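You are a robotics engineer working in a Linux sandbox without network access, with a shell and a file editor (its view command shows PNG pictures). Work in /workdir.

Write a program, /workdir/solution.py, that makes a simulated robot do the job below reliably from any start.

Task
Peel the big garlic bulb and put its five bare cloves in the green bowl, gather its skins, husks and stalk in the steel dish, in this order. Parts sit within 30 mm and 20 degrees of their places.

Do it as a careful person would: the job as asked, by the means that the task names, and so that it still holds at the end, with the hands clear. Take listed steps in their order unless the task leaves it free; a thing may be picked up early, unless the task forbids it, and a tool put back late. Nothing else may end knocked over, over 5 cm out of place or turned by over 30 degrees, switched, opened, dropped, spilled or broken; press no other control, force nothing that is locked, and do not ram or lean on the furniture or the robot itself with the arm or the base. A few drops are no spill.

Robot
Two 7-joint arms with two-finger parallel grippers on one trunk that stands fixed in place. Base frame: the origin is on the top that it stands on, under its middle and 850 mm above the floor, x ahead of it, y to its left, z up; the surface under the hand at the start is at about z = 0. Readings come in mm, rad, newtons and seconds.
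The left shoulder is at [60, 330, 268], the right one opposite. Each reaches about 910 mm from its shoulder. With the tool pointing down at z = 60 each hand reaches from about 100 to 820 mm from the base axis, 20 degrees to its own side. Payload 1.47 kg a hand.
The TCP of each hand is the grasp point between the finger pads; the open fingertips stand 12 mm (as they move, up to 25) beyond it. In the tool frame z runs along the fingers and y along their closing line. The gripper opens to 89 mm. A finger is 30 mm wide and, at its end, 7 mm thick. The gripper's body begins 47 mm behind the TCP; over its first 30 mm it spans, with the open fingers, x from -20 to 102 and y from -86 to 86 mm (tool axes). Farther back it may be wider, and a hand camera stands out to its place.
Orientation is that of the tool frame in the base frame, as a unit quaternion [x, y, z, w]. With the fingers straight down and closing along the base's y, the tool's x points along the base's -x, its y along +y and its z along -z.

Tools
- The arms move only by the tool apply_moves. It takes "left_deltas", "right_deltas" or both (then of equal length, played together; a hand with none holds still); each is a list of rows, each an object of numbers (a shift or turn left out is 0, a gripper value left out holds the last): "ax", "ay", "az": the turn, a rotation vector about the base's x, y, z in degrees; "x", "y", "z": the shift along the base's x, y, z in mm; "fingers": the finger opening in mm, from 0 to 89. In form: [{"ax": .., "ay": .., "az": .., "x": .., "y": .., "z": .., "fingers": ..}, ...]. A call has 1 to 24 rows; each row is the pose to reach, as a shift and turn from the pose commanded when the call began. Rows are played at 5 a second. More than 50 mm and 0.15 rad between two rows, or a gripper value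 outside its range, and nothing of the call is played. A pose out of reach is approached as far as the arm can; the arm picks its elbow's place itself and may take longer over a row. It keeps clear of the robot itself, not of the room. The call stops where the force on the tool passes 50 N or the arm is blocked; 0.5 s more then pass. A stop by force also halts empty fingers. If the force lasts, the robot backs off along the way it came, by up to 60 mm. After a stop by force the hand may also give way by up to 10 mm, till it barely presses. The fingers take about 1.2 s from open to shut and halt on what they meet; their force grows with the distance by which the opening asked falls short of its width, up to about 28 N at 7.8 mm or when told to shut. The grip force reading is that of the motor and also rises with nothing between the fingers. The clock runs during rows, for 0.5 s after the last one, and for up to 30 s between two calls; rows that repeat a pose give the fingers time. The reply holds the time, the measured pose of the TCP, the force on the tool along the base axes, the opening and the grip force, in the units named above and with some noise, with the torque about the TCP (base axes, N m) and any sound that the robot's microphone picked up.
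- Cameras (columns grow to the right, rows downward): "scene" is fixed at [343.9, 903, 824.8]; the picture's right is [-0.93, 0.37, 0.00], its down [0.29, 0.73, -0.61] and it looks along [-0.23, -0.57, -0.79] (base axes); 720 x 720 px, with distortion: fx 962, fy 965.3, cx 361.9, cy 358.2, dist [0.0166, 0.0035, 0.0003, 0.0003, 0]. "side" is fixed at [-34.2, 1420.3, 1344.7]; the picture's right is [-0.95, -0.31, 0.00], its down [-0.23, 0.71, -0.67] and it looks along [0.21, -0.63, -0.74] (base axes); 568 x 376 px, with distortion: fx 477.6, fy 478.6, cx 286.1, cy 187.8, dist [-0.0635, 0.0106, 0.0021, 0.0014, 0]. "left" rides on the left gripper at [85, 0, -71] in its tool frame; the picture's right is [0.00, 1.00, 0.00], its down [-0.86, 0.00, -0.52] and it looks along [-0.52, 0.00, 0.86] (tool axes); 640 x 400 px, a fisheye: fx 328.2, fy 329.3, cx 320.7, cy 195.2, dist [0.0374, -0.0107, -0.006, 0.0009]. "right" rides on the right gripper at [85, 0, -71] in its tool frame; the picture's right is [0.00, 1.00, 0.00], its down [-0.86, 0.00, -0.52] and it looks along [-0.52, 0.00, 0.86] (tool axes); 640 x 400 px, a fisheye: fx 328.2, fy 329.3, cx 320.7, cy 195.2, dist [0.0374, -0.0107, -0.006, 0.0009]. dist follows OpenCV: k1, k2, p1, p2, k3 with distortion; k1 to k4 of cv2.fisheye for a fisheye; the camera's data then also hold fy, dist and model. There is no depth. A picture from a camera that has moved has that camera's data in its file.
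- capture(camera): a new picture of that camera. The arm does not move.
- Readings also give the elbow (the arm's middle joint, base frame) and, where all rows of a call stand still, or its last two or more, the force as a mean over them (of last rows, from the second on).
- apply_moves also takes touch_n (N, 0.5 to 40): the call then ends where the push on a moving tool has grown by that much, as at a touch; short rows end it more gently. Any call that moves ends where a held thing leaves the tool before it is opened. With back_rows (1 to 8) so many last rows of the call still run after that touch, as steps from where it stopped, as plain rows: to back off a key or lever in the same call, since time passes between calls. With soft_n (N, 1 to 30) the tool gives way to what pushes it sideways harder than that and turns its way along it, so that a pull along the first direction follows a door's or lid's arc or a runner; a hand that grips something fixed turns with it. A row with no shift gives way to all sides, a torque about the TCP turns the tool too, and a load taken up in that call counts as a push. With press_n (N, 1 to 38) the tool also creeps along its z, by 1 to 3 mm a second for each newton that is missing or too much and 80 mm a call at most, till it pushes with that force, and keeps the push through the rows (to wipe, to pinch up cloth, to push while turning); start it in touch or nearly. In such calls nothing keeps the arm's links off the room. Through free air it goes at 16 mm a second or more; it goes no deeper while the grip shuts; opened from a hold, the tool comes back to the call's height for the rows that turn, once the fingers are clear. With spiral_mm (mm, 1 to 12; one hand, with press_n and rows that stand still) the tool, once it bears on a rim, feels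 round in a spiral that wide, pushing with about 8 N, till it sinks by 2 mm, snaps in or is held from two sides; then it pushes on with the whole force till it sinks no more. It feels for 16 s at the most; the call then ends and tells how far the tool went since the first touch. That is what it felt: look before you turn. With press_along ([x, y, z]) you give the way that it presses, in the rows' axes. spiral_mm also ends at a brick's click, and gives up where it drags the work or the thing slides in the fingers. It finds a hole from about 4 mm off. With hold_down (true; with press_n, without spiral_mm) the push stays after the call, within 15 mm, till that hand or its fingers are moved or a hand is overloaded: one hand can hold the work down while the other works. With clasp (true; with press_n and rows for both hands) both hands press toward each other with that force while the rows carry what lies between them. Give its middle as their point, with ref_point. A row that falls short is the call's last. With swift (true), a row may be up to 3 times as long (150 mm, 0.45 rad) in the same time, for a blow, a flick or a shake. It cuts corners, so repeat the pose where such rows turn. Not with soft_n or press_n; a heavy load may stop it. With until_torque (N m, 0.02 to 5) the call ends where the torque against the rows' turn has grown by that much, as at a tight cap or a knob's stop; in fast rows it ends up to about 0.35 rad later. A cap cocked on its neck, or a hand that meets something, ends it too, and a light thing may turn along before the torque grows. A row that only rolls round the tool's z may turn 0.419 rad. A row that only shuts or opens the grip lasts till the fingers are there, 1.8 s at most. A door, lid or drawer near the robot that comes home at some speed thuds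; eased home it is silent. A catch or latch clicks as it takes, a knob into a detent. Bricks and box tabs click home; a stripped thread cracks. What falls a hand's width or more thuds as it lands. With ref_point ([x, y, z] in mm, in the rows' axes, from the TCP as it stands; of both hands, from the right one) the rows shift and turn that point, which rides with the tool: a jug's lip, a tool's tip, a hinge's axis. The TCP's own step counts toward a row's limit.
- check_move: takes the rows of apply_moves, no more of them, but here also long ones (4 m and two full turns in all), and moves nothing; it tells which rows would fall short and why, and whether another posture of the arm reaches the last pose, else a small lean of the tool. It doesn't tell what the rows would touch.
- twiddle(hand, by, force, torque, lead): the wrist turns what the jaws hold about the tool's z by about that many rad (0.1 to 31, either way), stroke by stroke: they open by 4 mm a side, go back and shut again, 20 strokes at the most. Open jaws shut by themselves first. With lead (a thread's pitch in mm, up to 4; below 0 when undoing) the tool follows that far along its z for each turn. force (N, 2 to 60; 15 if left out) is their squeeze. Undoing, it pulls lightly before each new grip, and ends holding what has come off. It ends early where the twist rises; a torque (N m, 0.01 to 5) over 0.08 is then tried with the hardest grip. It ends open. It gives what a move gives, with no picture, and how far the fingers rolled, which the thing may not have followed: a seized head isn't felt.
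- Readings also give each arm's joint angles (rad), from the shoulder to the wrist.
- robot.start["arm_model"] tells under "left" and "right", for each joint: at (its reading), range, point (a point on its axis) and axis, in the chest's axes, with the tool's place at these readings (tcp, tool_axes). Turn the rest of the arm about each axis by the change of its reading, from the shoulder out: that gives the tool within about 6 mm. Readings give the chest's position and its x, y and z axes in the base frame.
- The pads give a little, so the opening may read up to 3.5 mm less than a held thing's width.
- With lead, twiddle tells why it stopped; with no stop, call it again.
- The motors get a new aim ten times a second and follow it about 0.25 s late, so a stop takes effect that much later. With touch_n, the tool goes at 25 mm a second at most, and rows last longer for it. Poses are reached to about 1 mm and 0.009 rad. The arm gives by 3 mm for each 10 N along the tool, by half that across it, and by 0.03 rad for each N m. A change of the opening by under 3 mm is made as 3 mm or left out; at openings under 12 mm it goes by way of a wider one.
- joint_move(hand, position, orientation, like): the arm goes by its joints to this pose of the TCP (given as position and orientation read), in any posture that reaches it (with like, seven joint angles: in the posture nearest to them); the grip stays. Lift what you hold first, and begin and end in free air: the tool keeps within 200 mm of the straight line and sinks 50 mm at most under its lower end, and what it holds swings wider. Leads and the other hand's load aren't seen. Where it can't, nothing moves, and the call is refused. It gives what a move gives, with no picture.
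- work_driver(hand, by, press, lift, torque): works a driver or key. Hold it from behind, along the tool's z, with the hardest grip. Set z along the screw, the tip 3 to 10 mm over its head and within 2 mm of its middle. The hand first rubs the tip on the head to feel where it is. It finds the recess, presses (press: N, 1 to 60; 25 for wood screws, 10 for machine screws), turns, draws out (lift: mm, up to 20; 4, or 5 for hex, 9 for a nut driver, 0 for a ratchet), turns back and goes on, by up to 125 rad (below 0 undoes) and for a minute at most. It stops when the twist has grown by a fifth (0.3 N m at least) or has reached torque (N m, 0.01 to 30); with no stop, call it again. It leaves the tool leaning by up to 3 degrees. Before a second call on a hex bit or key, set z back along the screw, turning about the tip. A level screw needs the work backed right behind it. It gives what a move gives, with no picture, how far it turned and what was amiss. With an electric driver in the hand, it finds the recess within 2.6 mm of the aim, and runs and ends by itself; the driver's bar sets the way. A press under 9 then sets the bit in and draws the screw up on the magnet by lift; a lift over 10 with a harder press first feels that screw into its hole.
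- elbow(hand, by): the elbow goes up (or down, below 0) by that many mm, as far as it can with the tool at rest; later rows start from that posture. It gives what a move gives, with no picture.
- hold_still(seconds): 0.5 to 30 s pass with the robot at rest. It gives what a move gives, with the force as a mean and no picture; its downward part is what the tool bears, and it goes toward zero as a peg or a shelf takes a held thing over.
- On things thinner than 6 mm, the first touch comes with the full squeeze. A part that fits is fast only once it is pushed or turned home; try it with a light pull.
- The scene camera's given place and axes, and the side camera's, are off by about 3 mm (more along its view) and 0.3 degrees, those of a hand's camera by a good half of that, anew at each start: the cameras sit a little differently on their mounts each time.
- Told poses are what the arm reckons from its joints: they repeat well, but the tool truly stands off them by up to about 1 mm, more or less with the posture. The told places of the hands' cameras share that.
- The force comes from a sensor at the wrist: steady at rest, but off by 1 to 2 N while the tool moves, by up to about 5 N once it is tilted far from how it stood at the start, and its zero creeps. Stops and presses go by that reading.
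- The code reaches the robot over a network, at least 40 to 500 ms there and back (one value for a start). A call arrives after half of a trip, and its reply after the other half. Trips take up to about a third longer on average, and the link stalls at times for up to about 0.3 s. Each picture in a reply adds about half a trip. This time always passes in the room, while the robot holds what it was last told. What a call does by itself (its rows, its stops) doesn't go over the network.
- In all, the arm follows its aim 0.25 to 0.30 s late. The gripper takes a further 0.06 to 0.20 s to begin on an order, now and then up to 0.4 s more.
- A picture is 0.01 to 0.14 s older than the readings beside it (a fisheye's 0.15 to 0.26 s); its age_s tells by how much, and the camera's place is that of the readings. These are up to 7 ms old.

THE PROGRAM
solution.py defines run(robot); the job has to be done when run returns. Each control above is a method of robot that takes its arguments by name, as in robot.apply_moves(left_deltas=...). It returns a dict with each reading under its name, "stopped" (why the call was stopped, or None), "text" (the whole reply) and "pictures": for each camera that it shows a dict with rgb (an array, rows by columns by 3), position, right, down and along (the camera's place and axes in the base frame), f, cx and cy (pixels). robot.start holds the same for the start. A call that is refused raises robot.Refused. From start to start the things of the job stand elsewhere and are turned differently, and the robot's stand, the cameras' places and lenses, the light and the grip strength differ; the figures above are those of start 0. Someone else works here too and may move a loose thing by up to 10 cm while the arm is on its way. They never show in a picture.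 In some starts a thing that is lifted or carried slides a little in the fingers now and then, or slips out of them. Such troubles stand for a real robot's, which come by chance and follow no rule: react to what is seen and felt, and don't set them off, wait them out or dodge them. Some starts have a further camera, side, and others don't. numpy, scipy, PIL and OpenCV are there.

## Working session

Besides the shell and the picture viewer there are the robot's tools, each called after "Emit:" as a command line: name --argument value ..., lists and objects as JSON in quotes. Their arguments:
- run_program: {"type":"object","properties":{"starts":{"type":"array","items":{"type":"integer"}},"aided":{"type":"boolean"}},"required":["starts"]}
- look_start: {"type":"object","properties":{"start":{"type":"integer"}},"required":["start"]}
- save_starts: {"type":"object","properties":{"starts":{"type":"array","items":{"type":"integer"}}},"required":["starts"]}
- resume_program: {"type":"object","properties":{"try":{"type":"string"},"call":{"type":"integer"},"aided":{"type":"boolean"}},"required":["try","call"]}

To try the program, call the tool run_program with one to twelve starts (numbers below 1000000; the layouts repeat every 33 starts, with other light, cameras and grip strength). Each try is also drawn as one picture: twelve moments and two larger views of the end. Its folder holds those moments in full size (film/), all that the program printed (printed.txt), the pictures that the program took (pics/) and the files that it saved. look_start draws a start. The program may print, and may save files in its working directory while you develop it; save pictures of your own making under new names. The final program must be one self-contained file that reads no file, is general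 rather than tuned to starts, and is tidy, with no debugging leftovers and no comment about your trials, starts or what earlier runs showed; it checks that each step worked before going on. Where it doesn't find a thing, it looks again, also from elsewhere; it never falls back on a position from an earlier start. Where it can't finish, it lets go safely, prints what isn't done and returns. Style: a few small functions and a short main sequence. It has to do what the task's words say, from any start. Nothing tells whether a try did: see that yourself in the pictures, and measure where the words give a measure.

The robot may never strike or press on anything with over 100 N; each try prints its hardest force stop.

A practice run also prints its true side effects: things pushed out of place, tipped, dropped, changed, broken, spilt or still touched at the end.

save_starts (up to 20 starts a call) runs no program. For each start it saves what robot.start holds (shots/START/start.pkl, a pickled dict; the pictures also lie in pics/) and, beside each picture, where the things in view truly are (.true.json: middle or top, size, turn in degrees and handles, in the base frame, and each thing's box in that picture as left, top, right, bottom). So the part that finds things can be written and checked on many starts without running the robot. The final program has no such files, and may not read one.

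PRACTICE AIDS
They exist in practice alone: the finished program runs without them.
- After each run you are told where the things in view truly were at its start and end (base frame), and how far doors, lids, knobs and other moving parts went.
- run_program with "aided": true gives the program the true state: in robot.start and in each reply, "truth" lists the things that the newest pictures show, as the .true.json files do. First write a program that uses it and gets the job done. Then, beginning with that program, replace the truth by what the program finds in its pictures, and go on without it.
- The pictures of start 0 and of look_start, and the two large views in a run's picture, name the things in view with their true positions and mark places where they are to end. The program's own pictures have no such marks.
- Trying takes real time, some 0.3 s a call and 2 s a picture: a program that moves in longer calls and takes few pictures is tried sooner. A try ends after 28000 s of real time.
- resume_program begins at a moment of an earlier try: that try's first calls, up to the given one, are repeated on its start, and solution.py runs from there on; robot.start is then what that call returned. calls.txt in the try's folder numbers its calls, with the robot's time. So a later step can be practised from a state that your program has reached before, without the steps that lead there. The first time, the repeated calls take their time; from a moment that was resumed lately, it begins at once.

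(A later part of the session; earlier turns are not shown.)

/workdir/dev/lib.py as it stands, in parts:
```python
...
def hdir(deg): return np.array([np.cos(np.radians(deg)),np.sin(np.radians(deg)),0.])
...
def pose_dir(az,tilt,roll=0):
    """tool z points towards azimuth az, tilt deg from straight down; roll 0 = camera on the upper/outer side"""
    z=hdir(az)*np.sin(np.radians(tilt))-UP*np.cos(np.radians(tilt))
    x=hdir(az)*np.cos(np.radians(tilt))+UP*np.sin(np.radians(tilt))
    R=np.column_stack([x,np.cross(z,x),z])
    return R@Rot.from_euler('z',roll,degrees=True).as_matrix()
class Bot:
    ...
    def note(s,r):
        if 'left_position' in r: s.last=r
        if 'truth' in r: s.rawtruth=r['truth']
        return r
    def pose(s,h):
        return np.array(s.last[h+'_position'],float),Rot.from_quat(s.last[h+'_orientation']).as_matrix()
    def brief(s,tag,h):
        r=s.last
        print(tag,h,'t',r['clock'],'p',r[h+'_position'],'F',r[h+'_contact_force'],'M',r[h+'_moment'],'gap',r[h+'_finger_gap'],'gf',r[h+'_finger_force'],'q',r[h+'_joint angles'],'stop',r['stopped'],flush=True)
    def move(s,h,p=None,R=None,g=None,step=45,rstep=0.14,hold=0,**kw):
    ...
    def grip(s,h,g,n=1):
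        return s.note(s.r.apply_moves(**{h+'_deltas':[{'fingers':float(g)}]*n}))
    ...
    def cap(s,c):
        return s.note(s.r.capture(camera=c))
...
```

View /workdir/runs/004_start9/film.png

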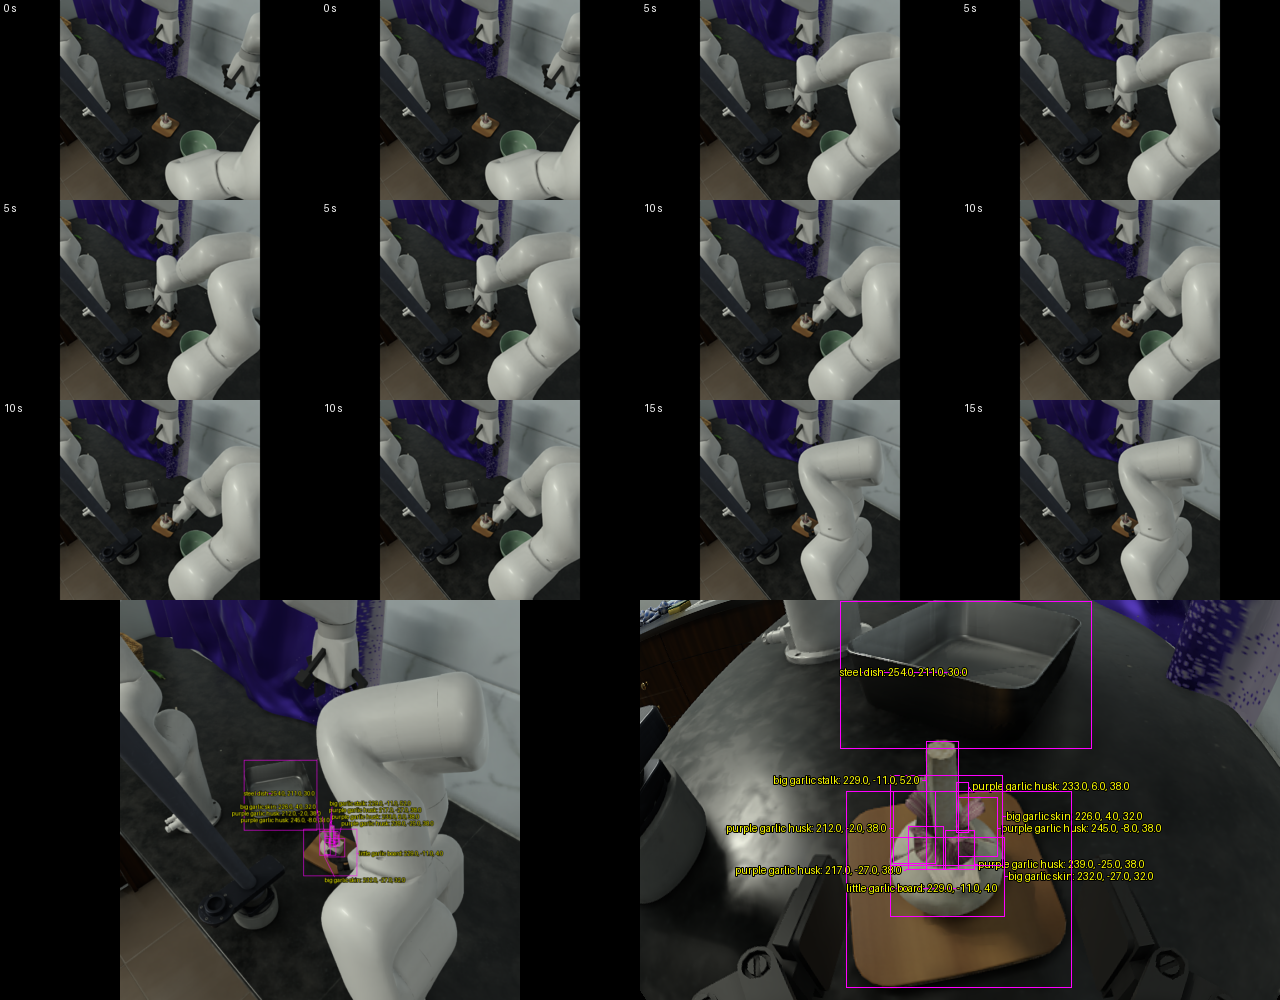

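```bash
cd /workdir; cat > dev/mont.py <<'E'
import sys,json,numpy as np,cv2
from PIL import Image,ImageDraw
def load(f):
    c=json.load(open(f[:-4]+'.json')); c['rgb']=np.array(Image.open(f).convert('RGB')); return c
def project(c,P):
    P=np.atleast_2d(P).astype(float)-np.array(c['position'])
    x,y,z=P@np.array(c['right']),P@np.array(c['down']),P@np.array(c['along'])
    d=c['dist']
    if c['model']=='fisheye':
        r=np.hypot(x,y)+1e-9; t=np.arctan2(r,z); td=t*(1+d[0]*t**2+d[1]*t**4+d[2]*t**6+d[3]*t**8); u,v=x/r*td,y/r*td
    else:
        a,b=x/z,y/z; r2=a*a+b*b; k=1+d[0]*r2+d[1]*r2**2+d[4]*r2**3
        u=a*k+2*d[2]*a*b+d[3]*(r2+2*a*a); v=b*k+d[2]*(r2+2*b*b)+2*d[3]*a*b
    return np.c_[u*c['f']+c['cx'],v*c['fy']+c['cy']]
def gam(a,g=0.75): return (255*(a/255.)**g).astype(np.uint8)
def montage(ims,out,cols=3,labels=None):
    w=max(i.shape[1] for i in ims);h=max(i.shape[0] for i in ims)
    W=np.zeros((h*((len(ims)+cols-1)//cols),w*cols,3),np.uint8)
    for k,im in enumerate(ims):
        im=np.ascontiguousarray(im).copy()
        if labels: cv2.putText(im,str(labels[k]),(4,14),0,0.45,(255,255,0),1)
        W[h*(k//cols):h*(k//cols)+im.shape[0],w*(k%cols):w*(k%cols)+im.shape[1]]=im
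    Image.fromarray(W).save(out)
def crop(c,P,mm=55,size=480):
    uv=project(c,P)[0]; s=mm*c['f']/np.linalg.norm(np.array(P)-c['position'])
    k=size/(2*s); M=np.array([[k,0,size/2-k*uv[0]],[0,k,size/2-k*uv[1]]])
    return cv2.warpAffine(c['rgb'],M,(size,size),flags=cv2.INTER_CUBIC),M
if __name__=='__main__':
    import argparse
    a=argparse.ArgumentParser(); a.add_argument('f',nargs='+'); a.add_argument('-p'); a.add_argument('-m',type=float,default=55); a.add_argument('-s',type=int,default=480); a.add_argument('-c',type=int,default=3); a.add_argument('-o',default='out/m.png'); a.add_argument('-z',type=float,default=1)
    a=a.parse_args(); ims=[]
    for f in a.f:
        if a.p: ims.append(gam(crop(load(f),[float(x) for x in a.p.split(',')],a.m,a.s)[0]))
        else: ims.append(gam(cv2.resize(np.array(Image.open(f).convert('RGB')),None,fx=a.z,fy=a.z,interpolation=cv2.INTER_AREA if a.z<1 else cv2.INTER_CUBIC)))
    montage(ims,a.o,a.c,[f.split('/')[-1] for f in a.f])
E
python3 dev/mont.py runs/004_start9/pics/0{02,05,07,11,13,15}_right.png -p 229,-11,48 -s 600
```

```text
(no output)
```

View /workdir/out/m.png

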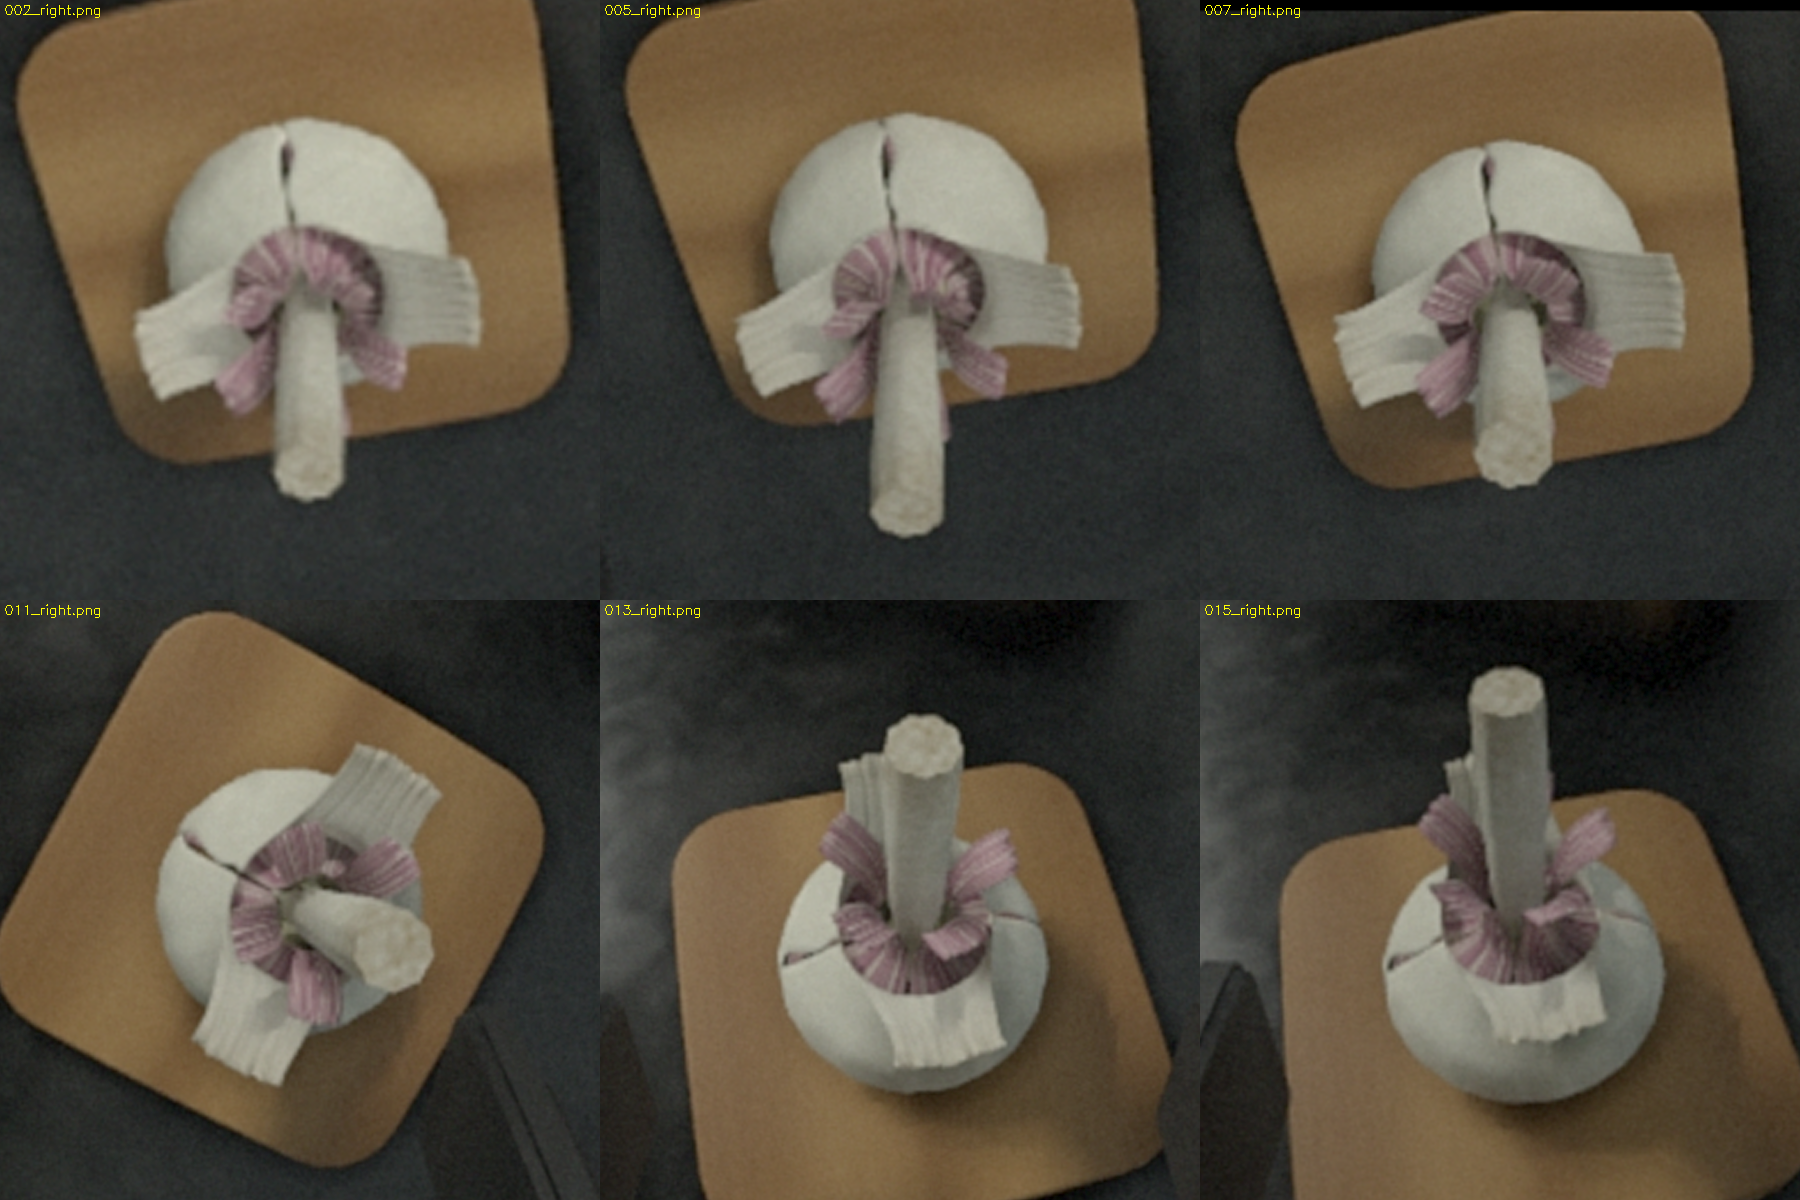

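```bash
cd /workdir; cat >> dev/mont.py <<'E'
def rays(c,uv):
    uv=np.atleast_2d(uv).astype(float); K=np.array([[c['f'],0,c['cx']],[0,c['fy'],c['cy']],[0,0,1]])
    if c['model']=='fisheye':
        x=(uv[:,0]-c['cx'])/c['f']; y=(uv[:,1]-c['cy'])/c['fy']; td=np.hypot(x,y)+1e-12; t=td.copy(); d=c['dist']
        for _ in range(10): t=td/(1+d[0]*t**2+d[1]*t**4+d[2]*t**6+d[3]*t**8)
        v=np.c_[np.sin(t)*x/td,np.sin(t)*y/td,np.cos(t)]
    else:
        n=cv2.undistortPoints(uv[:,None],K,np.array(c['dist']))[:,0]; v=np.c_[n,np.ones(len(n))]
    v=v@np.array([c['right'],c['down'],c['along']]); return v/np.linalg.norm(v,axis=1)[:,None]
def tri(obs):
    A=np.zeros((3,3));b=np.zeros(3);L=[]
    for c,uv in obs:
        d=rays(c,uv)[0];M=np.eye(3)-np.outer(d,d);A+=M;b+=M@c['position'];L.append((M,np.array(c['position'])))
    P=np.linalg.solve(A,b); return P,[round(float(np.linalg.norm(M@(P-o))),2) for M,o in L]
E
python3 - <<'E'
import re
s=open('/workdir/dev/mont.py').read()
i=s.index("if __name__"); j=s.index("def rays")
open('/workdir/dev/mont.py','w').write(s[:i]+s[j:]+s[i:j])
E
cat > dev/t1.py <<'E'
from mont import *
C=[load(f'runs/004_start9/pics/{n}_right.png') for n in('002','005','007','011','013','015')]
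M=[crop(c,[229,-11,48],55,600)[1] for c in C]
def T(name,pts):
    obs=[]
    for x,y in pts:
        k=int(y//600)*3+int(x//600); uv=np.linalg.solve(M[k][:,:2],np.array([x%600,y%600])-M[k][:,2]); obs.append((C[k],uv))
    P,e=tri(obs); d=P-[229,-11,0]; print(name,P.round(1),'r',np.hypot(*d[:2]).round(1),'loc',(np.degrees(np.arctan2(d[1],d[0]))+78.5).round(1),e)
T('top',[(310,468),(907,508),(1514,452),(393,955),(923,746),(1506,691)])
T('s1a',[(135,320),(736,320),(1335,317),(194,1040),(895,1066),(1497,1040)])
T('s1b',[(160,399),(757,397),(1364,406),(282,1085),(1005,1046),(1607,1020)])
T('s2a',[(468,258),(1070,265),(1674,254),(357,745),(841,763),(1446,763)])
T('s2b',[(481,343),(1080,347),(1684,347),(441,794)])
T('h18a',[(215,383),(815,391),(1416,383),(293,1018),(923,936),(1523,912)])
T('h18b',[(238,414),(835,421),(1440,416),(341,1018),(947,959),(1543,927)])
T('h162a',[(403,388),(1003,397),(1608,387),(418,877),(1003,829),(1604,808)])
T('h162b',[(408,350),(1006,360),(1615,348),(398,840),(1017,860),(1616,832)])
T('s1root_a',[(232,258),(834,262),(1434,277),(226,953),(868,985)])
T('s1root_b',[(992,960),(1592,960),(312,1020)])
T('s2root_a',[(355,243),(955,245),(1560,248),(308,820)])
E
PYTHONPATH=dev python3 dev/t1.py
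```

```text
Traceback (most recent call last):
  File "/workdir/dev/t1.py", line 1, in <module>
    from mont import *
  File "/workdir/dev/mont.py", line 1, in <module>
    import sys,json,numpy as np,cv2
ModuleNotFoundError: No module named 'cv2'
```

```bash
cd /workdir; echo $PYTHONPATH; python3 dev/t1.py
```

```text
top [232.6 -10.4  95.8] r 3.6 loc 87.7 [0.88, 0.92, 1.32, 1.66, 2.01, 0.85]
s1a [229.6 -41.4  53.2] r 30.4 loc -10.4 [0.97, 0.93, 0.98, 0.8, 2.1, 0.22]
s1b [247.2 -38.1  52.9] r 32.7 loc 22.4 [0.78, 0.79, 1.48, 0.6, 1.95, 0.41]
s2a [217.9  17.8  53.5] r 30.9 loc 189.5 [0.55, 0.66, 1.29, 1.67, 1.69, 0.95]
s2b [236.7  22.3  50.9] r 34.2 loc 155.5 [0.58, 0.77, 0.72, 1.57]
h18a [234.7 -26.   67.8] r 16.0 loc 9.4 [0.59, 0.79, 1.94, 2.21, 2.44, 1.56]
h18b [240.8 -23.8  64.9] r 17.4 loc 31.1 [2.69, 2.67, 3.76, 3.22, 6.76, 5.45]
h162a [247.7   8.2  48.4] r 26.8 loc 124.3 [0.67, 3.04, 1.91, 4.21, 3.96, 2.58]
h162b [248.4  11.5  33.8] r 29.7 loc 127.7 [1.13, 3.78, 4.26, 8.74, 8.13, 6.12]
s1root_a [224.8 -24.6  41.4] r 14.2 loc -28.7 [1.45, 1.14, 1.99, 2.94, 1.74]
s1root_b [244.6 -25.6  52. ] r 21.4 loc 35.4 [1.17, 0.75, 0.68]
s2root_a [2.209e+02 1.000e-01 4.190e+01] r 13.7 loc 204.7 [1.09, 0.98, 0.08, 1.95]
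```

```bash
cd /workdir; cat >> dev/lib.py <<'E'
def tipz(g):
    return 12+np.sqrt(55**2-(35.465-(89-g)/2)**2)-42.04
def st(b,keys=('garlic',)):
    out=[]
    for x in b.rawtruth:
        if any(k in x['name'] for k in keys): out.append('%s %s y%d t%d'%(x['name'].split()[-1],[int(v) for v in x['centre']],x['yaw'],x['tilt']))
    print('    '+' | '.join(out))
E
cat > dev/e2.py <<'E'
def run(robot):
    b=Bot(robot)
    G=np.array([229,-11,0.]); a=-78
    b.move('left',G+[120,90,130],pose_dir(215,30)); b.brief('watch','left')
    b.cap('left')
    R=pose_dir(a+180,0,180)   # camera outward
    R=pose_dir(a,0,0)
    P=G+hdir(a)*(21+15)
    b.move('right',P+[0,0,140],R,g=28); b.brief('above','right')
    b.move('right',P+[0,0,43+25],R,g=28,step=15,hold=2); b.brief('down','right'); b.cap('right'); b.cap('left');st(b)
    b.grip('right',0); b.brief('grip','right'); b.cap('right'); b.cap('left');st(b)
    for i in range(4):
        p,_=b.pose('right'); b.move('right',p+[0,0,6],step=2,hold=2); b.brief('up','right'); b.cap('left'); st(b)
    b.cap('right')
E
cat dev/lib.py dev/e2.py > solution.py
```

```text
(no output)
```

Emit:
run_program --starts '[9]' --aided true

```text
start 9: the program ran to its end; ended at 20 s after 18 calls; force stops 0; side effects: big skin is still touched; picture: runs/005_start9/film.png
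truly, at the start (base frame, mm): bowl middle [217.0, -211.0, 34.0], turned -115.0 degrees; steel dish middle [254.0, 211.0, 30.0], turned 60.0 degrees; purple garlic husk middle [239.0, -25.0, 38.0], turned -78.0 degrees; purple garlic husk middle [245.0, -8.0, 38.0], turned -78.0 degrees; purple garlic husk middle [233.0, 6.0, 38.0], turned -78.0 degrees; purple garlic husk middle [212.0, -2.0, 38.0], turned -78.0 degrees; purple garlic husk middle [217.0, -27.0, 38.0], turned -78.0 degrees; big garlic skin middle [232.0, -27.0, 32.0], turned -78.0 degrees; big garlic skin middle [226.0, 4.0, 32.0], turned -78.0 degrees; big garlic stalk middle [229.0, -11.0, 52.0], turned -78.0 degrees; little garlic board middle [229.0, -11.0, 4.0], turned -78.0 degrees
truly, at the end (base frame, mm): bowl middle [217.0, -211.0, 34.0], turned -115.0 degrees; steel dish middle [254.0, 211.0, 30.0], turned 60.0 degrees; purple garlic husk middle [239.0, -25.0, 62.0], turned -79.0 degrees; purple garlic husk middle [245.0, -7.0, 62.0], turned -79.0 degrees; purple garlic husk middle [233.0, 6.0, 62.0], turned -79.0 degrees; purple garlic husk middle [212.0, -1.0, 62.0], turned -79.0 degrees; purple garlic husk middle [217.0, -26.0, 62.0], turned -79.0 degrees; big garlic skin middle [232.0, -26.0, 56.0], turned -79.0 degrees; big garlic skin middle [226.0, 5.0, 56.0], turned -79.0 degrees; big garlic stalk middle [229.0, -11.0, 76.0], turned -79.0 degrees; little garlic board middle [229.0, -11.0, 4.0], turned -78.0 degrees
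0.0] gap 27.9 gf 0.1 q [2.454, -1.194, -1.447, 2.609, -1.272, 1.311, -3.016] stop None
    husk [239, -25, 38] y-78 t0 | husk [245, -8, 38] y-78 t0 | husk [233, 6, 38] y-78 t0 | husk [212, -2, 38] y-78 t0 | husk [217, -27, 38] y-78 t0 | skin [232, -27, 32] y-78 t0 | skin [226, 4, 32] y-78 t0 | stalk [229, -11, 52] y-78 t0 | board [229, -11, 4] y-78 t0
grip right t 10.2 p [236.5, -46.9, 68.8] F [0.0, 0.1, 0.1] M [-0.02, 0.01, 0.0] gap 19.5 gf 27.5 q [2.454, -1.194, -1.447, 2.609, -1.272, 1.311, -3.016] stop None
    husk [239, -25, 38] y-79 t1 | husk [245, -8, 38] y-79 t1 | husk [233, 6, 38] y-79 t1 | husk [212, -2, 38] y-79 t0 | husk [217, -27, 38] y-79 t1 | skin [232, -27, 32] y-79 t1 | skin [226, 4, 32] y-79 t1 | stalk [229, -11, 52] y-79 t1 | board [229, -11, 4] y-78 t0
up right t 12.7 p [236.3, -46.7, 74.5] F [0.0, -0.1, -0.5] M [0.0, -0.01, 0.0] gap 19.5 gf 27.7 q [2.449, -1.192, -1.426, 2.608, -1.255, 1.319, -3.019] stop None
    husk [239, -25, 44] y-79 t1 | husk [245, -8, 44] y-79 t1 | husk [233, 6, 44] y-79 t1 | husk [212, -2, 43] y-79 t1 | husk [217, -27, 43] y-79 t1 | skin [232, -27, 38] y-79 t1 | skin [226, 4, 38] y-79 t1 | stalk [229, -11, 58] y-79 t1 | board [229, -11, 4] y-78 t0
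up right t 14.8 p [236.5, -46.9, 80.9] F [0.3, 0.0, -0.4] M [-0.02, 0.03, -0.01] gap 19.5 gf 28.1 q [2.443, -1.19, -1.405, 2.604, -1.236, 1.328, -3.025] stop None
    husk [239, -26, 50] y-79 t1 | husk [245, -8, 50] y-79 t1 | husk [233, 6, 50] y-79 t1 | husk [212, -2, 49] y-79 t1 | husk [217, -27, 50] y-79 t1 | skin [232, -27, 44] y-79 t1 | skin [226, 4, 44] y-79 t1 | stalk [229, -11, 64] y-79 t1 | board [229, -11, 4] y-78 t0
up right t 16.9 p [236.4, -46.6, 86.8] F [0.2, 0.0, -0.7] M [-0.01, 0.03, -0.01] gap 19.5 gf 28.5 q [2.44, -1.189, -1.382, 2.601, -1.216, 1.339, -3.03] stop None
    husk [239, -25, 56] y-79 t1 | husk [245, -8, 56] y-79 t1 | husk [233, 6, 56] y-79 t1 | husk [212, -1, 56] y-79 t1 | husk [217, -27, 56] y-79 t1 | skin [232, -27, 50] y-79 t1 | skin [226, 4, 50] y-79 t1 | stalk [229, -11, 70] y-79 t1 | board [229, -11, 4] y-78 t0
up right t 19.1 p [236.6, -46.1, 93.3] F [0.0, 0.2, -0.6] M [-0.05, 0.0, 0.0] gap 19.5 gf 27.8 q [2.436, -1.187, -1.363, 2.594, -1.197, 1.349, -3.035] stop None
    husk [239, -25, 62] y-79 t1 | husk [245, -7, 62] y-79 t1 | husk [233, 6, 62] y-79 t1 | husk [212, -1, 62] y-79 t1 | husk [217, -26, 62] y-79 t1 | skin [232, -26, 56] y-79 t1 | skin [226, 5, 56] y-79 t1 | stalk [229, -11, 76] y-79 t1 | board [229, -11, 4] y-78 t0
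```

```bash
cd /workdir; head -c 1200 runs/005_start9/printed.txt; ls runs/005_start9/pics/*.png; python3 dev/mont.py $(ls runs/005_start9/pics/*.png | grep -v 000_ | sed -n '2,5p;9,10p')
```

```text
watch left t 1.9 p [349.4, 78.4, 129.9] F [0.2, 0.1, 0.0] M [0.0, 0.01, 0.0] gap 88.8 gf 0.2 q [0.707, 0.042, -0.237, 2.316, 0.527, 1.112, -2.377] stop None
above right t 5.7 p [236.7, -45.9, 139.5] F [0.1, -0.1, -0.2] M [0.02, 0.01, 0.0] gap 27.9 gf 0.0 q [2.424, -1.199, -1.218, 2.546, -1.079, 1.45, -3.06] stop None
down right t 7.8 p [236.5, -46.9, 68.7] F [0.2, 0.0, -0.1] M [0.0, 0.02, 0.0] gap 27.9 gf 0.1 q [2.454, -1.194, -1.447, 2.609, -1.272, 1.311, -3.016] stop None
    husk [239, -25, 38] y-78 t0 | husk [245, -8, 38] y-78 t0 | husk [233, 6, 38] y-78 t0 | husk [212, -2, 38] y-78 t0 | husk [217, -27, 38] y-78 t0 | skin [232, -27, 32] y-78 t0 | skin [226, 4, 32] y-78 t0 | stalk [229, -11, 52] y-78 t0 | board [229, -11, 4] y-78 t0
grip right t 10.2 p [236.5, -46.9, 68.8] F [0.0, 0.1, 0.1] M [-0.02, 0.01, 0.0] gap 19.5 gf 27.5 q [2.454, -1.194, -1.447, 2.609, -1.272, 1.311, -3.016] stop None
    husk [239, -25, 38] y-79 t1 | husk [245, -8, 38] y-79 t1 | husk [233, 6, 38] y-79 t1 | husk [212, -2, 38] y-79 t0 | husk [217, -27, 38] y-79 t1 | skin [232, -27, 32] y-79 t1 | skin [226, 4, 32] y-79 t1 | stalk [229, -11, 52] y-79 t1 | board [229, -11, 4] y-78 t0
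up right t 12.7 p [236.3runs/005_start9/pics/000_left.png
runs/005_start9/pics/000_right.png
runs/005_start9/pics/000_scene.png
runs/005_start9/pics/000_side.png
runs/005_start9/pics/002_left.png
runs/005_start9/pics/006_right.png
runs/005_start9/pics/007_left.png
runs/005_start9/pics/009_right.png
runs/005_start9/pics/010_left.png
runs/005_start9/pics/013_left.png
runs/005_start9/pics/015_left.png
runs/005_start9/pics/018_left.png
runs/005_start9/pics/020_left.png
runs/005_start9/pics/021_right.png
```

View /workdir/out/m.png

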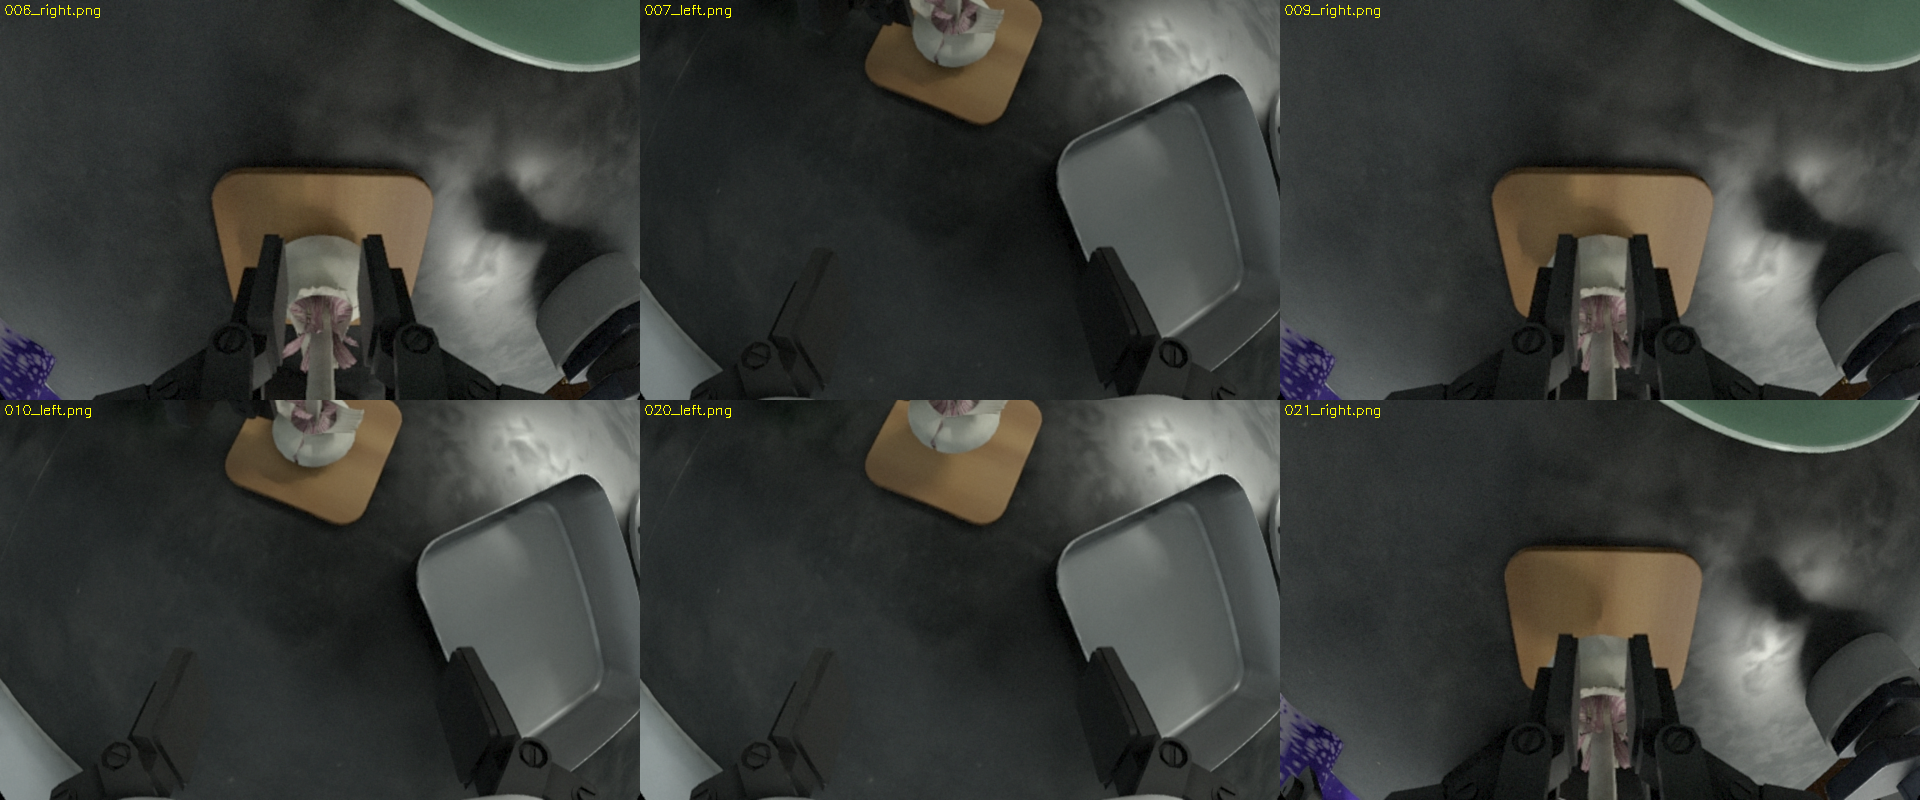

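```bash
cd /workdir; cat > dev/e3.py <<'E'
def run(robot):
    b=Bot(robot)
    G=np.array([229,-11,0.]); a=-78
    RL=pose_dir(a,60); T=G+[0,0,84]+hdir(a)*8; PL=T-RL[:,2]*25
    b.move('left',PL-RL[:,2]*50+[0,0,30],RL,g=30); b.brief('watch','left')
    b.cap('left')
    b.move('left',PL,RL,step=15,hold=2); b.brief('at','left'); b.cap('left')
    b.grip('left',0); b.brief('grip','left'); b.cap('left'); st(b)
    R=pose_dir(a+180,25,180)
    T=G+hdir(a)*36+[0,0,39]; P=T-R[:,2]*25
    b.move('right',P-R[:,2]*80,R,g=28); b.brief('above','right'); b.cap('right'); b.cap('scene')
    b.move('right',P,R,g=28,step=15,hold=2); b.brief('down','right'); b.cap('right'); st(b)
    b.grip('right',0); b.brief('grip','right'); b.cap('right'); st(b)
    for i in range(10):
        b.move('right',P+hdir(a)*2*(i+1),R,step=2,hold=2); b.brief('out','right'); b.brief('   ','left'); b.cap('right'); st(b)
    b.cap('left')
E
cat dev/lib.py dev/e3.py > solution.py
```

```text
(no output)
```

Emit:
run_program --starts '[9]' --aided true

```text
start 9: the program ran to its end; ended at 50 s after 43 calls; force stops 0; side effects: big garlic is still touched; picture: runs/006_start9/film.png
truly, at the start (base frame, mm): bowl middle [217.0, -211.0, 34.0], turned -115.0 degrees; steel dish middle [254.0, 211.0, 30.0], turned 60.0 degrees; purple garlic husk middle [239.0, -25.0, 38.0], turned -78.0 degrees; purple garlic husk middle [245.0, -8.0, 38.0], turned -78.0 degrees; purple garlic husk middle [233.0, 6.0, 38.0], turned -78.0 degrees; purple garlic husk middle [212.0, -2.0, 38.0], turned -78.0 degrees; purple garlic husk middle [217.0, -27.0, 38.0], turned -78.0 degrees; big garlic skin middle [232.0, -27.0, 32.0], turned -78.0 degrees; big garlic skin middle [226.0, 4.0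, 32.0], turned -78.0 degrees; big garlic stalk middle [229.0, -11.0, 52.0], turned -78.0 degrees; little garlic board middle [229.0, -11.0, 4.0], turned -78.0 degrees
truly, at the end (base frame, mm): bowl middle [237.0, -164.0, 34.0], turned -115.0 degrees; steel dish middle [254.0, 211.0, 30.0], turned 60.0 degrees; purple garlic husk middle [240.0, -25.0, 38.0], turned -79.0 degrees; purple garlic husk middle [246.0, -8.0, 38.0], turned -78.0 degrees; purple garlic husk middle [234.0, 6.0, 38.0], turned -79.0 degrees; purple garlic husk middle [213.0, -1.0, 38.0], turned -79.0 degrees; purple garlic husk middle [218.0, -27.0, 38.0], turned -79.0 degrees; big garlic skin middle [233.0, -26.0, 32.0], turned -79.0 degrees; big garlic skin middle [227.0, 4.0, 32.0], turned -79.0 degrees; big garlic stalk middle [230.0, -11.0, 52.0], turned -79.0 degrees; little garlic board middle [229.0, -11.0, 4.0], turned -78.0 degrees
y-79 t0 | husk [218, -27, 38] y-78 t0 | skin [233, -26, 32] y-78 t0 | skin [227, 4, 32] y-78 t0 | stalk [230, -11, 52] y-78 t0 | board [229, -11, 4] y-78 t0
out right t 44.7 p [241.7, -56.9, 78.8] F [0.6, 0.6, -1.0] M [-0.02, 0.09, 0.02] gap 0.0 gf 20.9 q [2.035, -1.943, -1.543, 2.836, -1.672, 1.541, -3.06] stop None
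    left t 44.7 p [226.8, 2.4, 95.7] F [-0.1, 0.1, 0.2] M [0.03, -0.01, 0.02] gap 9.7 gf 28.3 q [1.84, -1.663, -2.129, 2.927, -2.615, 0.574, 0.562] stop None
    husk [240, -25, 38] y-78 t0 | husk [246, -8, 38] y-78 t0 | husk [234, 6, 38] y-78 t0 | husk [213, -1, 38] y-79 t0 | husk [218, -27, 38] y-78 t0 | skin [233, -26, 32] y-78 t0 | skin [227, 4, 32] y-78 t0 | stalk [230, -11, 52] y-78 t0 | board [229, -11, 4] y-78 t0
out right t 46.4 p [243.0, -57.5, 77.1] F [0.7, 0.9, -1.1] M [-0.06, 0.11, 0.03] gap 0.0 gf 20.9 q [2.018, -1.52, -1.538, 2.831, -1.531, 1.138, -3.06] stop None
    left t 46.4 p [226.8, 2.4, 95.7] F [-0.1, 0.2, 0.1] M [0.03, 0.0, 0.0] gap 9.7 gf 27.8 q [1.84, -1.663, -2.128, 2.927, -2.615, 0.574, 0.562] stop None
    husk [240, -25, 38] y-78 t0 | husk [246, -8, 38] y-78 t0 | husk [234, 6, 38] y-78 t0 | husk [213, -1, 38] y-79 t0 | husk [218, -27, 38] y-79 t0 | skin [233, -26, 32] y-79 t0 | skin [227, 4, 32] y-79 t0 | stalk [230, -11, 52] y-79 t0 | board [229, -11, 4] y-78 t0
out right t 48.1 p [244.0, -58.9, 74.8] F [0.8, 0.7, -1.1] M [-0.04, 0.11, 0.03] gap 0.0 gf 20.4 q [2.009, -1.552, -1.548, 2.833, -1.55, 1.161, -3.056] stop None
    left t 48.1 p [226.8, 2.4, 95.7] F [0.0, 0.6, 0.3] M [0.02, 0.0, -0.01] gap 9.7 gf 27.5 q [1.84, -1.663, -2.129, 2.927, -2.615, 0.574, 0.562] stop None
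    husk [240, -25, 38] y-79 t0 | husk [246, -8, 38] y-78 t0 | husk [234, 6, 38] y-78 t0 | husk [213, -1, 38] y-79 t0 | husk [218, -27, 38] y-79 t0 | skin [233, -26, 32] y-79 t0 | skin [227, 4, 32] y-79 t0 | stalk [230, -11, 52] y-79 t0 | board [229, -11, 4] y-78 t0
out right t 49.6 p [245.8, -59.1, 73.9] F [0.4, 0.8, -1.1] M [-0.05, 0.06, 0.01] gap 0.0 gf 20.6 q [2.007, -1.503, -1.552, 2.831, -1.538, 1.114, -3.061] stop None
    left t 49.6 p [226.8, 2.3, 95.7] F [-0.2, 0.2, 0.3] M [0.05, -0.01, 0.02] gap 9.7 gf 27.4 q [1.84, -1.663, -2.129, 2.927, -2.615, 0.574, 0.562] stop None
    husk [240, -25, 38] y-79 t0 | husk [246, -8, 38] y-78 t0 | husk [234, 6, 38] y-79 t0 | husk [213, -1, 38] y-79 t0 | husk [218, -27, 38] y-79 t0 | skin [233, -26, 32] y-79 t0 | skin [227, 4, 32] y-79 t0 | stalk [230, -11, 52] y-79 t0 | board [229, -11, 4] y-78 t0
```

```bash
cd /workdir; D=$(ls -d runs/* | tail -1); cat $D/printed.txt | sed 's/ q \[.*stop/ stop/' | cut -c1-330 | head -30; ls $D/pics/*.png | tr '\n' ' '
```

```text
watch left t 5.3 p [216.8, 44.6, 151.3] F [0.3, 0.5, 0.1] M [0.0, 0.03, -0.05] gap 30.0 gf 0.2 stop None
at left t 7.8 p [226.9, 2.3, 95.7] F [-0.1, 0.5, 0.1] M [-0.01, -0.02, 0.01] gap 30.0 gf 0.0 stop None
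grip left t 9.8 p [226.8, 2.3, 95.7] F [0.0, 0.6, 0.0] M [-0.02, 0.0, -0.01] gap 9.7 gf 27.9 stop None
    husk [240, -25, 38] y-78 t0 | husk [246, -8, 38] y-78 t0 | husk [234, 6, 38] y-78 t0 | husk [213, -1, 38] y-78 t0 | husk [218, -27, 38] y-78 t0 | skin [233, -26, 32] y-78 t0 | skin [227, 4, 32] y-78 t0 | stalk [230, -11, 52] y-78 t0 | board [229, -11, 4] y-78 t0
above right t 13.5 p [264.9, -105.0, 152.4] F [0.5, 0.9, -1.1] M [-0.07, 0.08, 0.02] gap 28.3 gf 0.0 stop None
down right t 15.2 p [263.2, -101.8, 147.6] F [0.6, 0.4, -1.2] M [0.02, 0.09, 0.02] gap 28.3 gf 0.0 stop None
    husk [240, -25, 38] y-78 t0 | husk [246, -8, 38] y-78 t0 | husk [234, 6, 38] y-78 t0 | husk [213, -1, 38] y-78 t0 | husk [218, -27, 38] y-78 t0 | skin [233, -26, 32] y-78 t0 | skin [227, 4, 32] y-78 t0 | stalk [230, -11, 52] y-78 t0 | board [229, -11, 4] y-78 t0
grip right t 17.2 p [263.2, -101.8, 147.7] F [0.6, 0.4, -1.3] M [0.02, 0.09, 0.02] gap 0.0 gf 20.9 stop None
    husk [240, -25, 38] y-78 t0 | husk [246, -8, 38] y-78 t0 | husk [234, 6, 38] y-78 t0 | husk [213, -1, 38] y-78 t0 | husk [218, -27, 38] y-78 t0 | skin [233, -26, 32] y-78 t0 | skin [227, 4, 32] y-78 t0 | stalk [230, -11, 52] y-78 t0 | board [229, -11, 4] y-78 t0
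out right t 33.9 p [238.9, -62.6, 100.0] F [0.7, 0.7, -0.9] M [-0.04, 0.1, 0.03] gap 0.0 gf 21.0 stop None
    left t 33.9 p [226.8, 2.4, 95.7] F [-0.1, 0.6, -0.2] M [-0.06, -0.02, 0.0] gap 9.7 gf 28.1 stop None
    husk [240, -25, 38] y-78 t0 | husk [246, -8, 38] y-78 t0 | husk [234, 6, 38] y-78 t0 | husk [213, -1, 38] y-78 t0 | husk [218, -27, 38] y-78 t0 | skin [233, -26, 32] y-78 t0 | skin [227, 4, 32] y-78 t0 | stalk [230, -11, 52] y-78 t0 | board [229, -11, 4] y-78 t0
out right t 35.6 p [236.9, -60.8, 97.1] F [0.8, 0.6, -1.1] M [-0.02, 0.11, 0.04] gap 0.0 gf 20.9 stop None
    left t 35.6 p [226.8, 2.4, 95.7] F [0.0, 0.1, 0.0] M [0.02, 0.0, 0.0] gap 9.7 gf 27.7 stop None
    husk [240, -25, 38] y-78 t0 | husk [246, -8, 38] y-78 t0 | husk [234, 6, 38] y-78 t0 | husk [213, -1, 38] y-78 t0 | husk [218, -27, 38] y-78 t0 | skin [233, -26, 32] y-78 t0 | skin [227, 4, 32] y-78 t0 | stalk [230, -11, 52] y-78 t0 | board [229, -11, 4] y-78 t0
out right t 37.7 p [237.5, -60.0, 91.3] F [0.7, 0.6, -1.2] M [-0.02, 0.11, 0.03] gap 0.0 gf 20.6 stop None
    left t 37.7 p [226.8, 2.4, 95.7] F [0.1, 0.5, 0.1] M [-0.01, 0.0, -0.02] gap 9.7 gf 27.8 stop None
    husk [240, -25, 38] y-78 t0 | husk [246, -8, 38] y-78 t0 | husk [234, 6, 38] y-78 t0 | husk [213, -1, 38] y-78 t0 | husk [218, -27, 38] y-78 t0 | skin [233, -26, 32] y-78 t0 | skin [227, 4, 32] y-78 t0 | stalk [230, -11, 52] y-78 t0 | board [229, -11, 4] y-78 t0
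out right t 39.6 p [237.6, -58.7, 87.8] F [0.8, 0.8, -0.9] M [-0.06, 0.12, 0.04] gap 0.0 gf 21.0 stop None
    left t 39.6 p [226.8, 2.3, 95.7] F [-0.3, 0.4, 0.0] M [0.0, -0.03, 0.04] gap 9.7 gf 28.3 stop None
    husk [240, -25, 38] y-78 t0 | husk [246, -8, 38] y-78 t0 | husk [234, 6, 38] y-78 t0 | husk [213, -1, 38] y-78 t0 | husk [218, -27, 38] y-78 t0 | skin [233, -26, 32] y-78 t0 | skin [227, 4, 32] y-78 t0 | stalk [230, -11, 52] y-78 t0 | board [229, -11, 4] y-78 t0
out right t 41.4 p [239.7, -58.4, 83.4] F [0.5, 0.8, -1.0] M [-0.04, 0.09, 0.02] gap 0.0 gf 20.8 stop None
    left t 41.4 p [226.8, 2.3, 95.7] F [-0.1, 0.2, 0.1] M [0.02, -0.01, 0.01] gap 9.7 gf 27.6 stop None
    husk [240, -25, 38] y-78 t0 | husk [246, -8, 38] y-78 t0 | husk [234, 6, 38] y-78 t0 | husk [213, -1, 38] y-78 t0 | husk [218, -27, 38] y-78 t0 | skin [233, -26, 32] y-78 t0 | skin [227, 4, 32] y-78 t0 | stalk [230, -11, 52] y-78 t0 | board [229, -11, 4] y-78 t0
out right t 43.1 p [240.3, -57.8, 80.8] F [0.7, 0.5, -1.0] M [-0.02, 0.1, 0.02] gap 0.0 gf 21.1 stop None
    left t 43.1 p [226.8, 2.3, 95.7] F [0.2, 0.6, 0.0] M [-0.02, 0.01, -0.04] gap 9.7 gf 27.5 stop None
    husk [240, -25, 38] y-78 t0 | husk [246, -8, 38] y-78 t0 | husk [234, 6, 38] y-78 t0 | husk [213, -1, 38] y-79 t0 | husk [218, -27, 38] y-78 t0 | skin [233, -26, 32] y-78 t0 | skin [227, 4, 32] y-78 t0 | stalk [230, -11, 52] y-78 t0 | board [229, -11, 4] y-78 t0
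out right t 44.7 p [241.7, -56.9, 78.8] F [0.6, 0.6, -1.0] M [-0.02, 0.09, 0.02] gap 0.0 gf 20.9 stop None
    left t 44.7 p [226.8, 2.4, 95.7] F [-0.1, 0.1, 0.2] M [0.03, -0.01, 0.02] gap 9.7 gf 28.3 stop None
    husk [240, -25, 38] y-78 t0 | husk [246, -8, 38] y-78 t0 | husk [234, 6, 38] y-78 t0 | husk [213, -1, 38] y-79 t0 | husk [218, -27, 38] y-78 t0 | skin [233, -26, 32] y-78 t0 | skin [227, 4, 32] y-78 t0 | stalk [230, -11, 52] y-78 t0 | board [229, -11, 4] y-78 t0
runs/006_start9/pics/000_left.png runs/006_start9/pics/000_right.png runs/006_start9/pics/000_scene.png runs/006_start9/pics/000_side.png runs/006_start9/pics/003_left.png runs/006_start9/pics/005_left.png runs/006_start9/pics/007_left.png runs/006_start9/pics/010_right.png runs/006_start9/pics/011_scene.png runs/006_start9/pics/013_right.png runs/006_start9/pics/015_right.png runs/006_start9/pics/029_right.png runs/006_start9/pics/031_right.png runs/006_start9/pics/034_right.png runs/006_start9/pics/036_right.png runs/006_start9/pics/038_right.png runs/006_start9/pics/041_right.png runs/006_start9/pics/043_right.png runs/006_start9/pics/045_right.png runs/006_start9/pics/047_right.png runs/006_start9/pics/050_right.png runs/006_start9/pics/051_left.png 
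```

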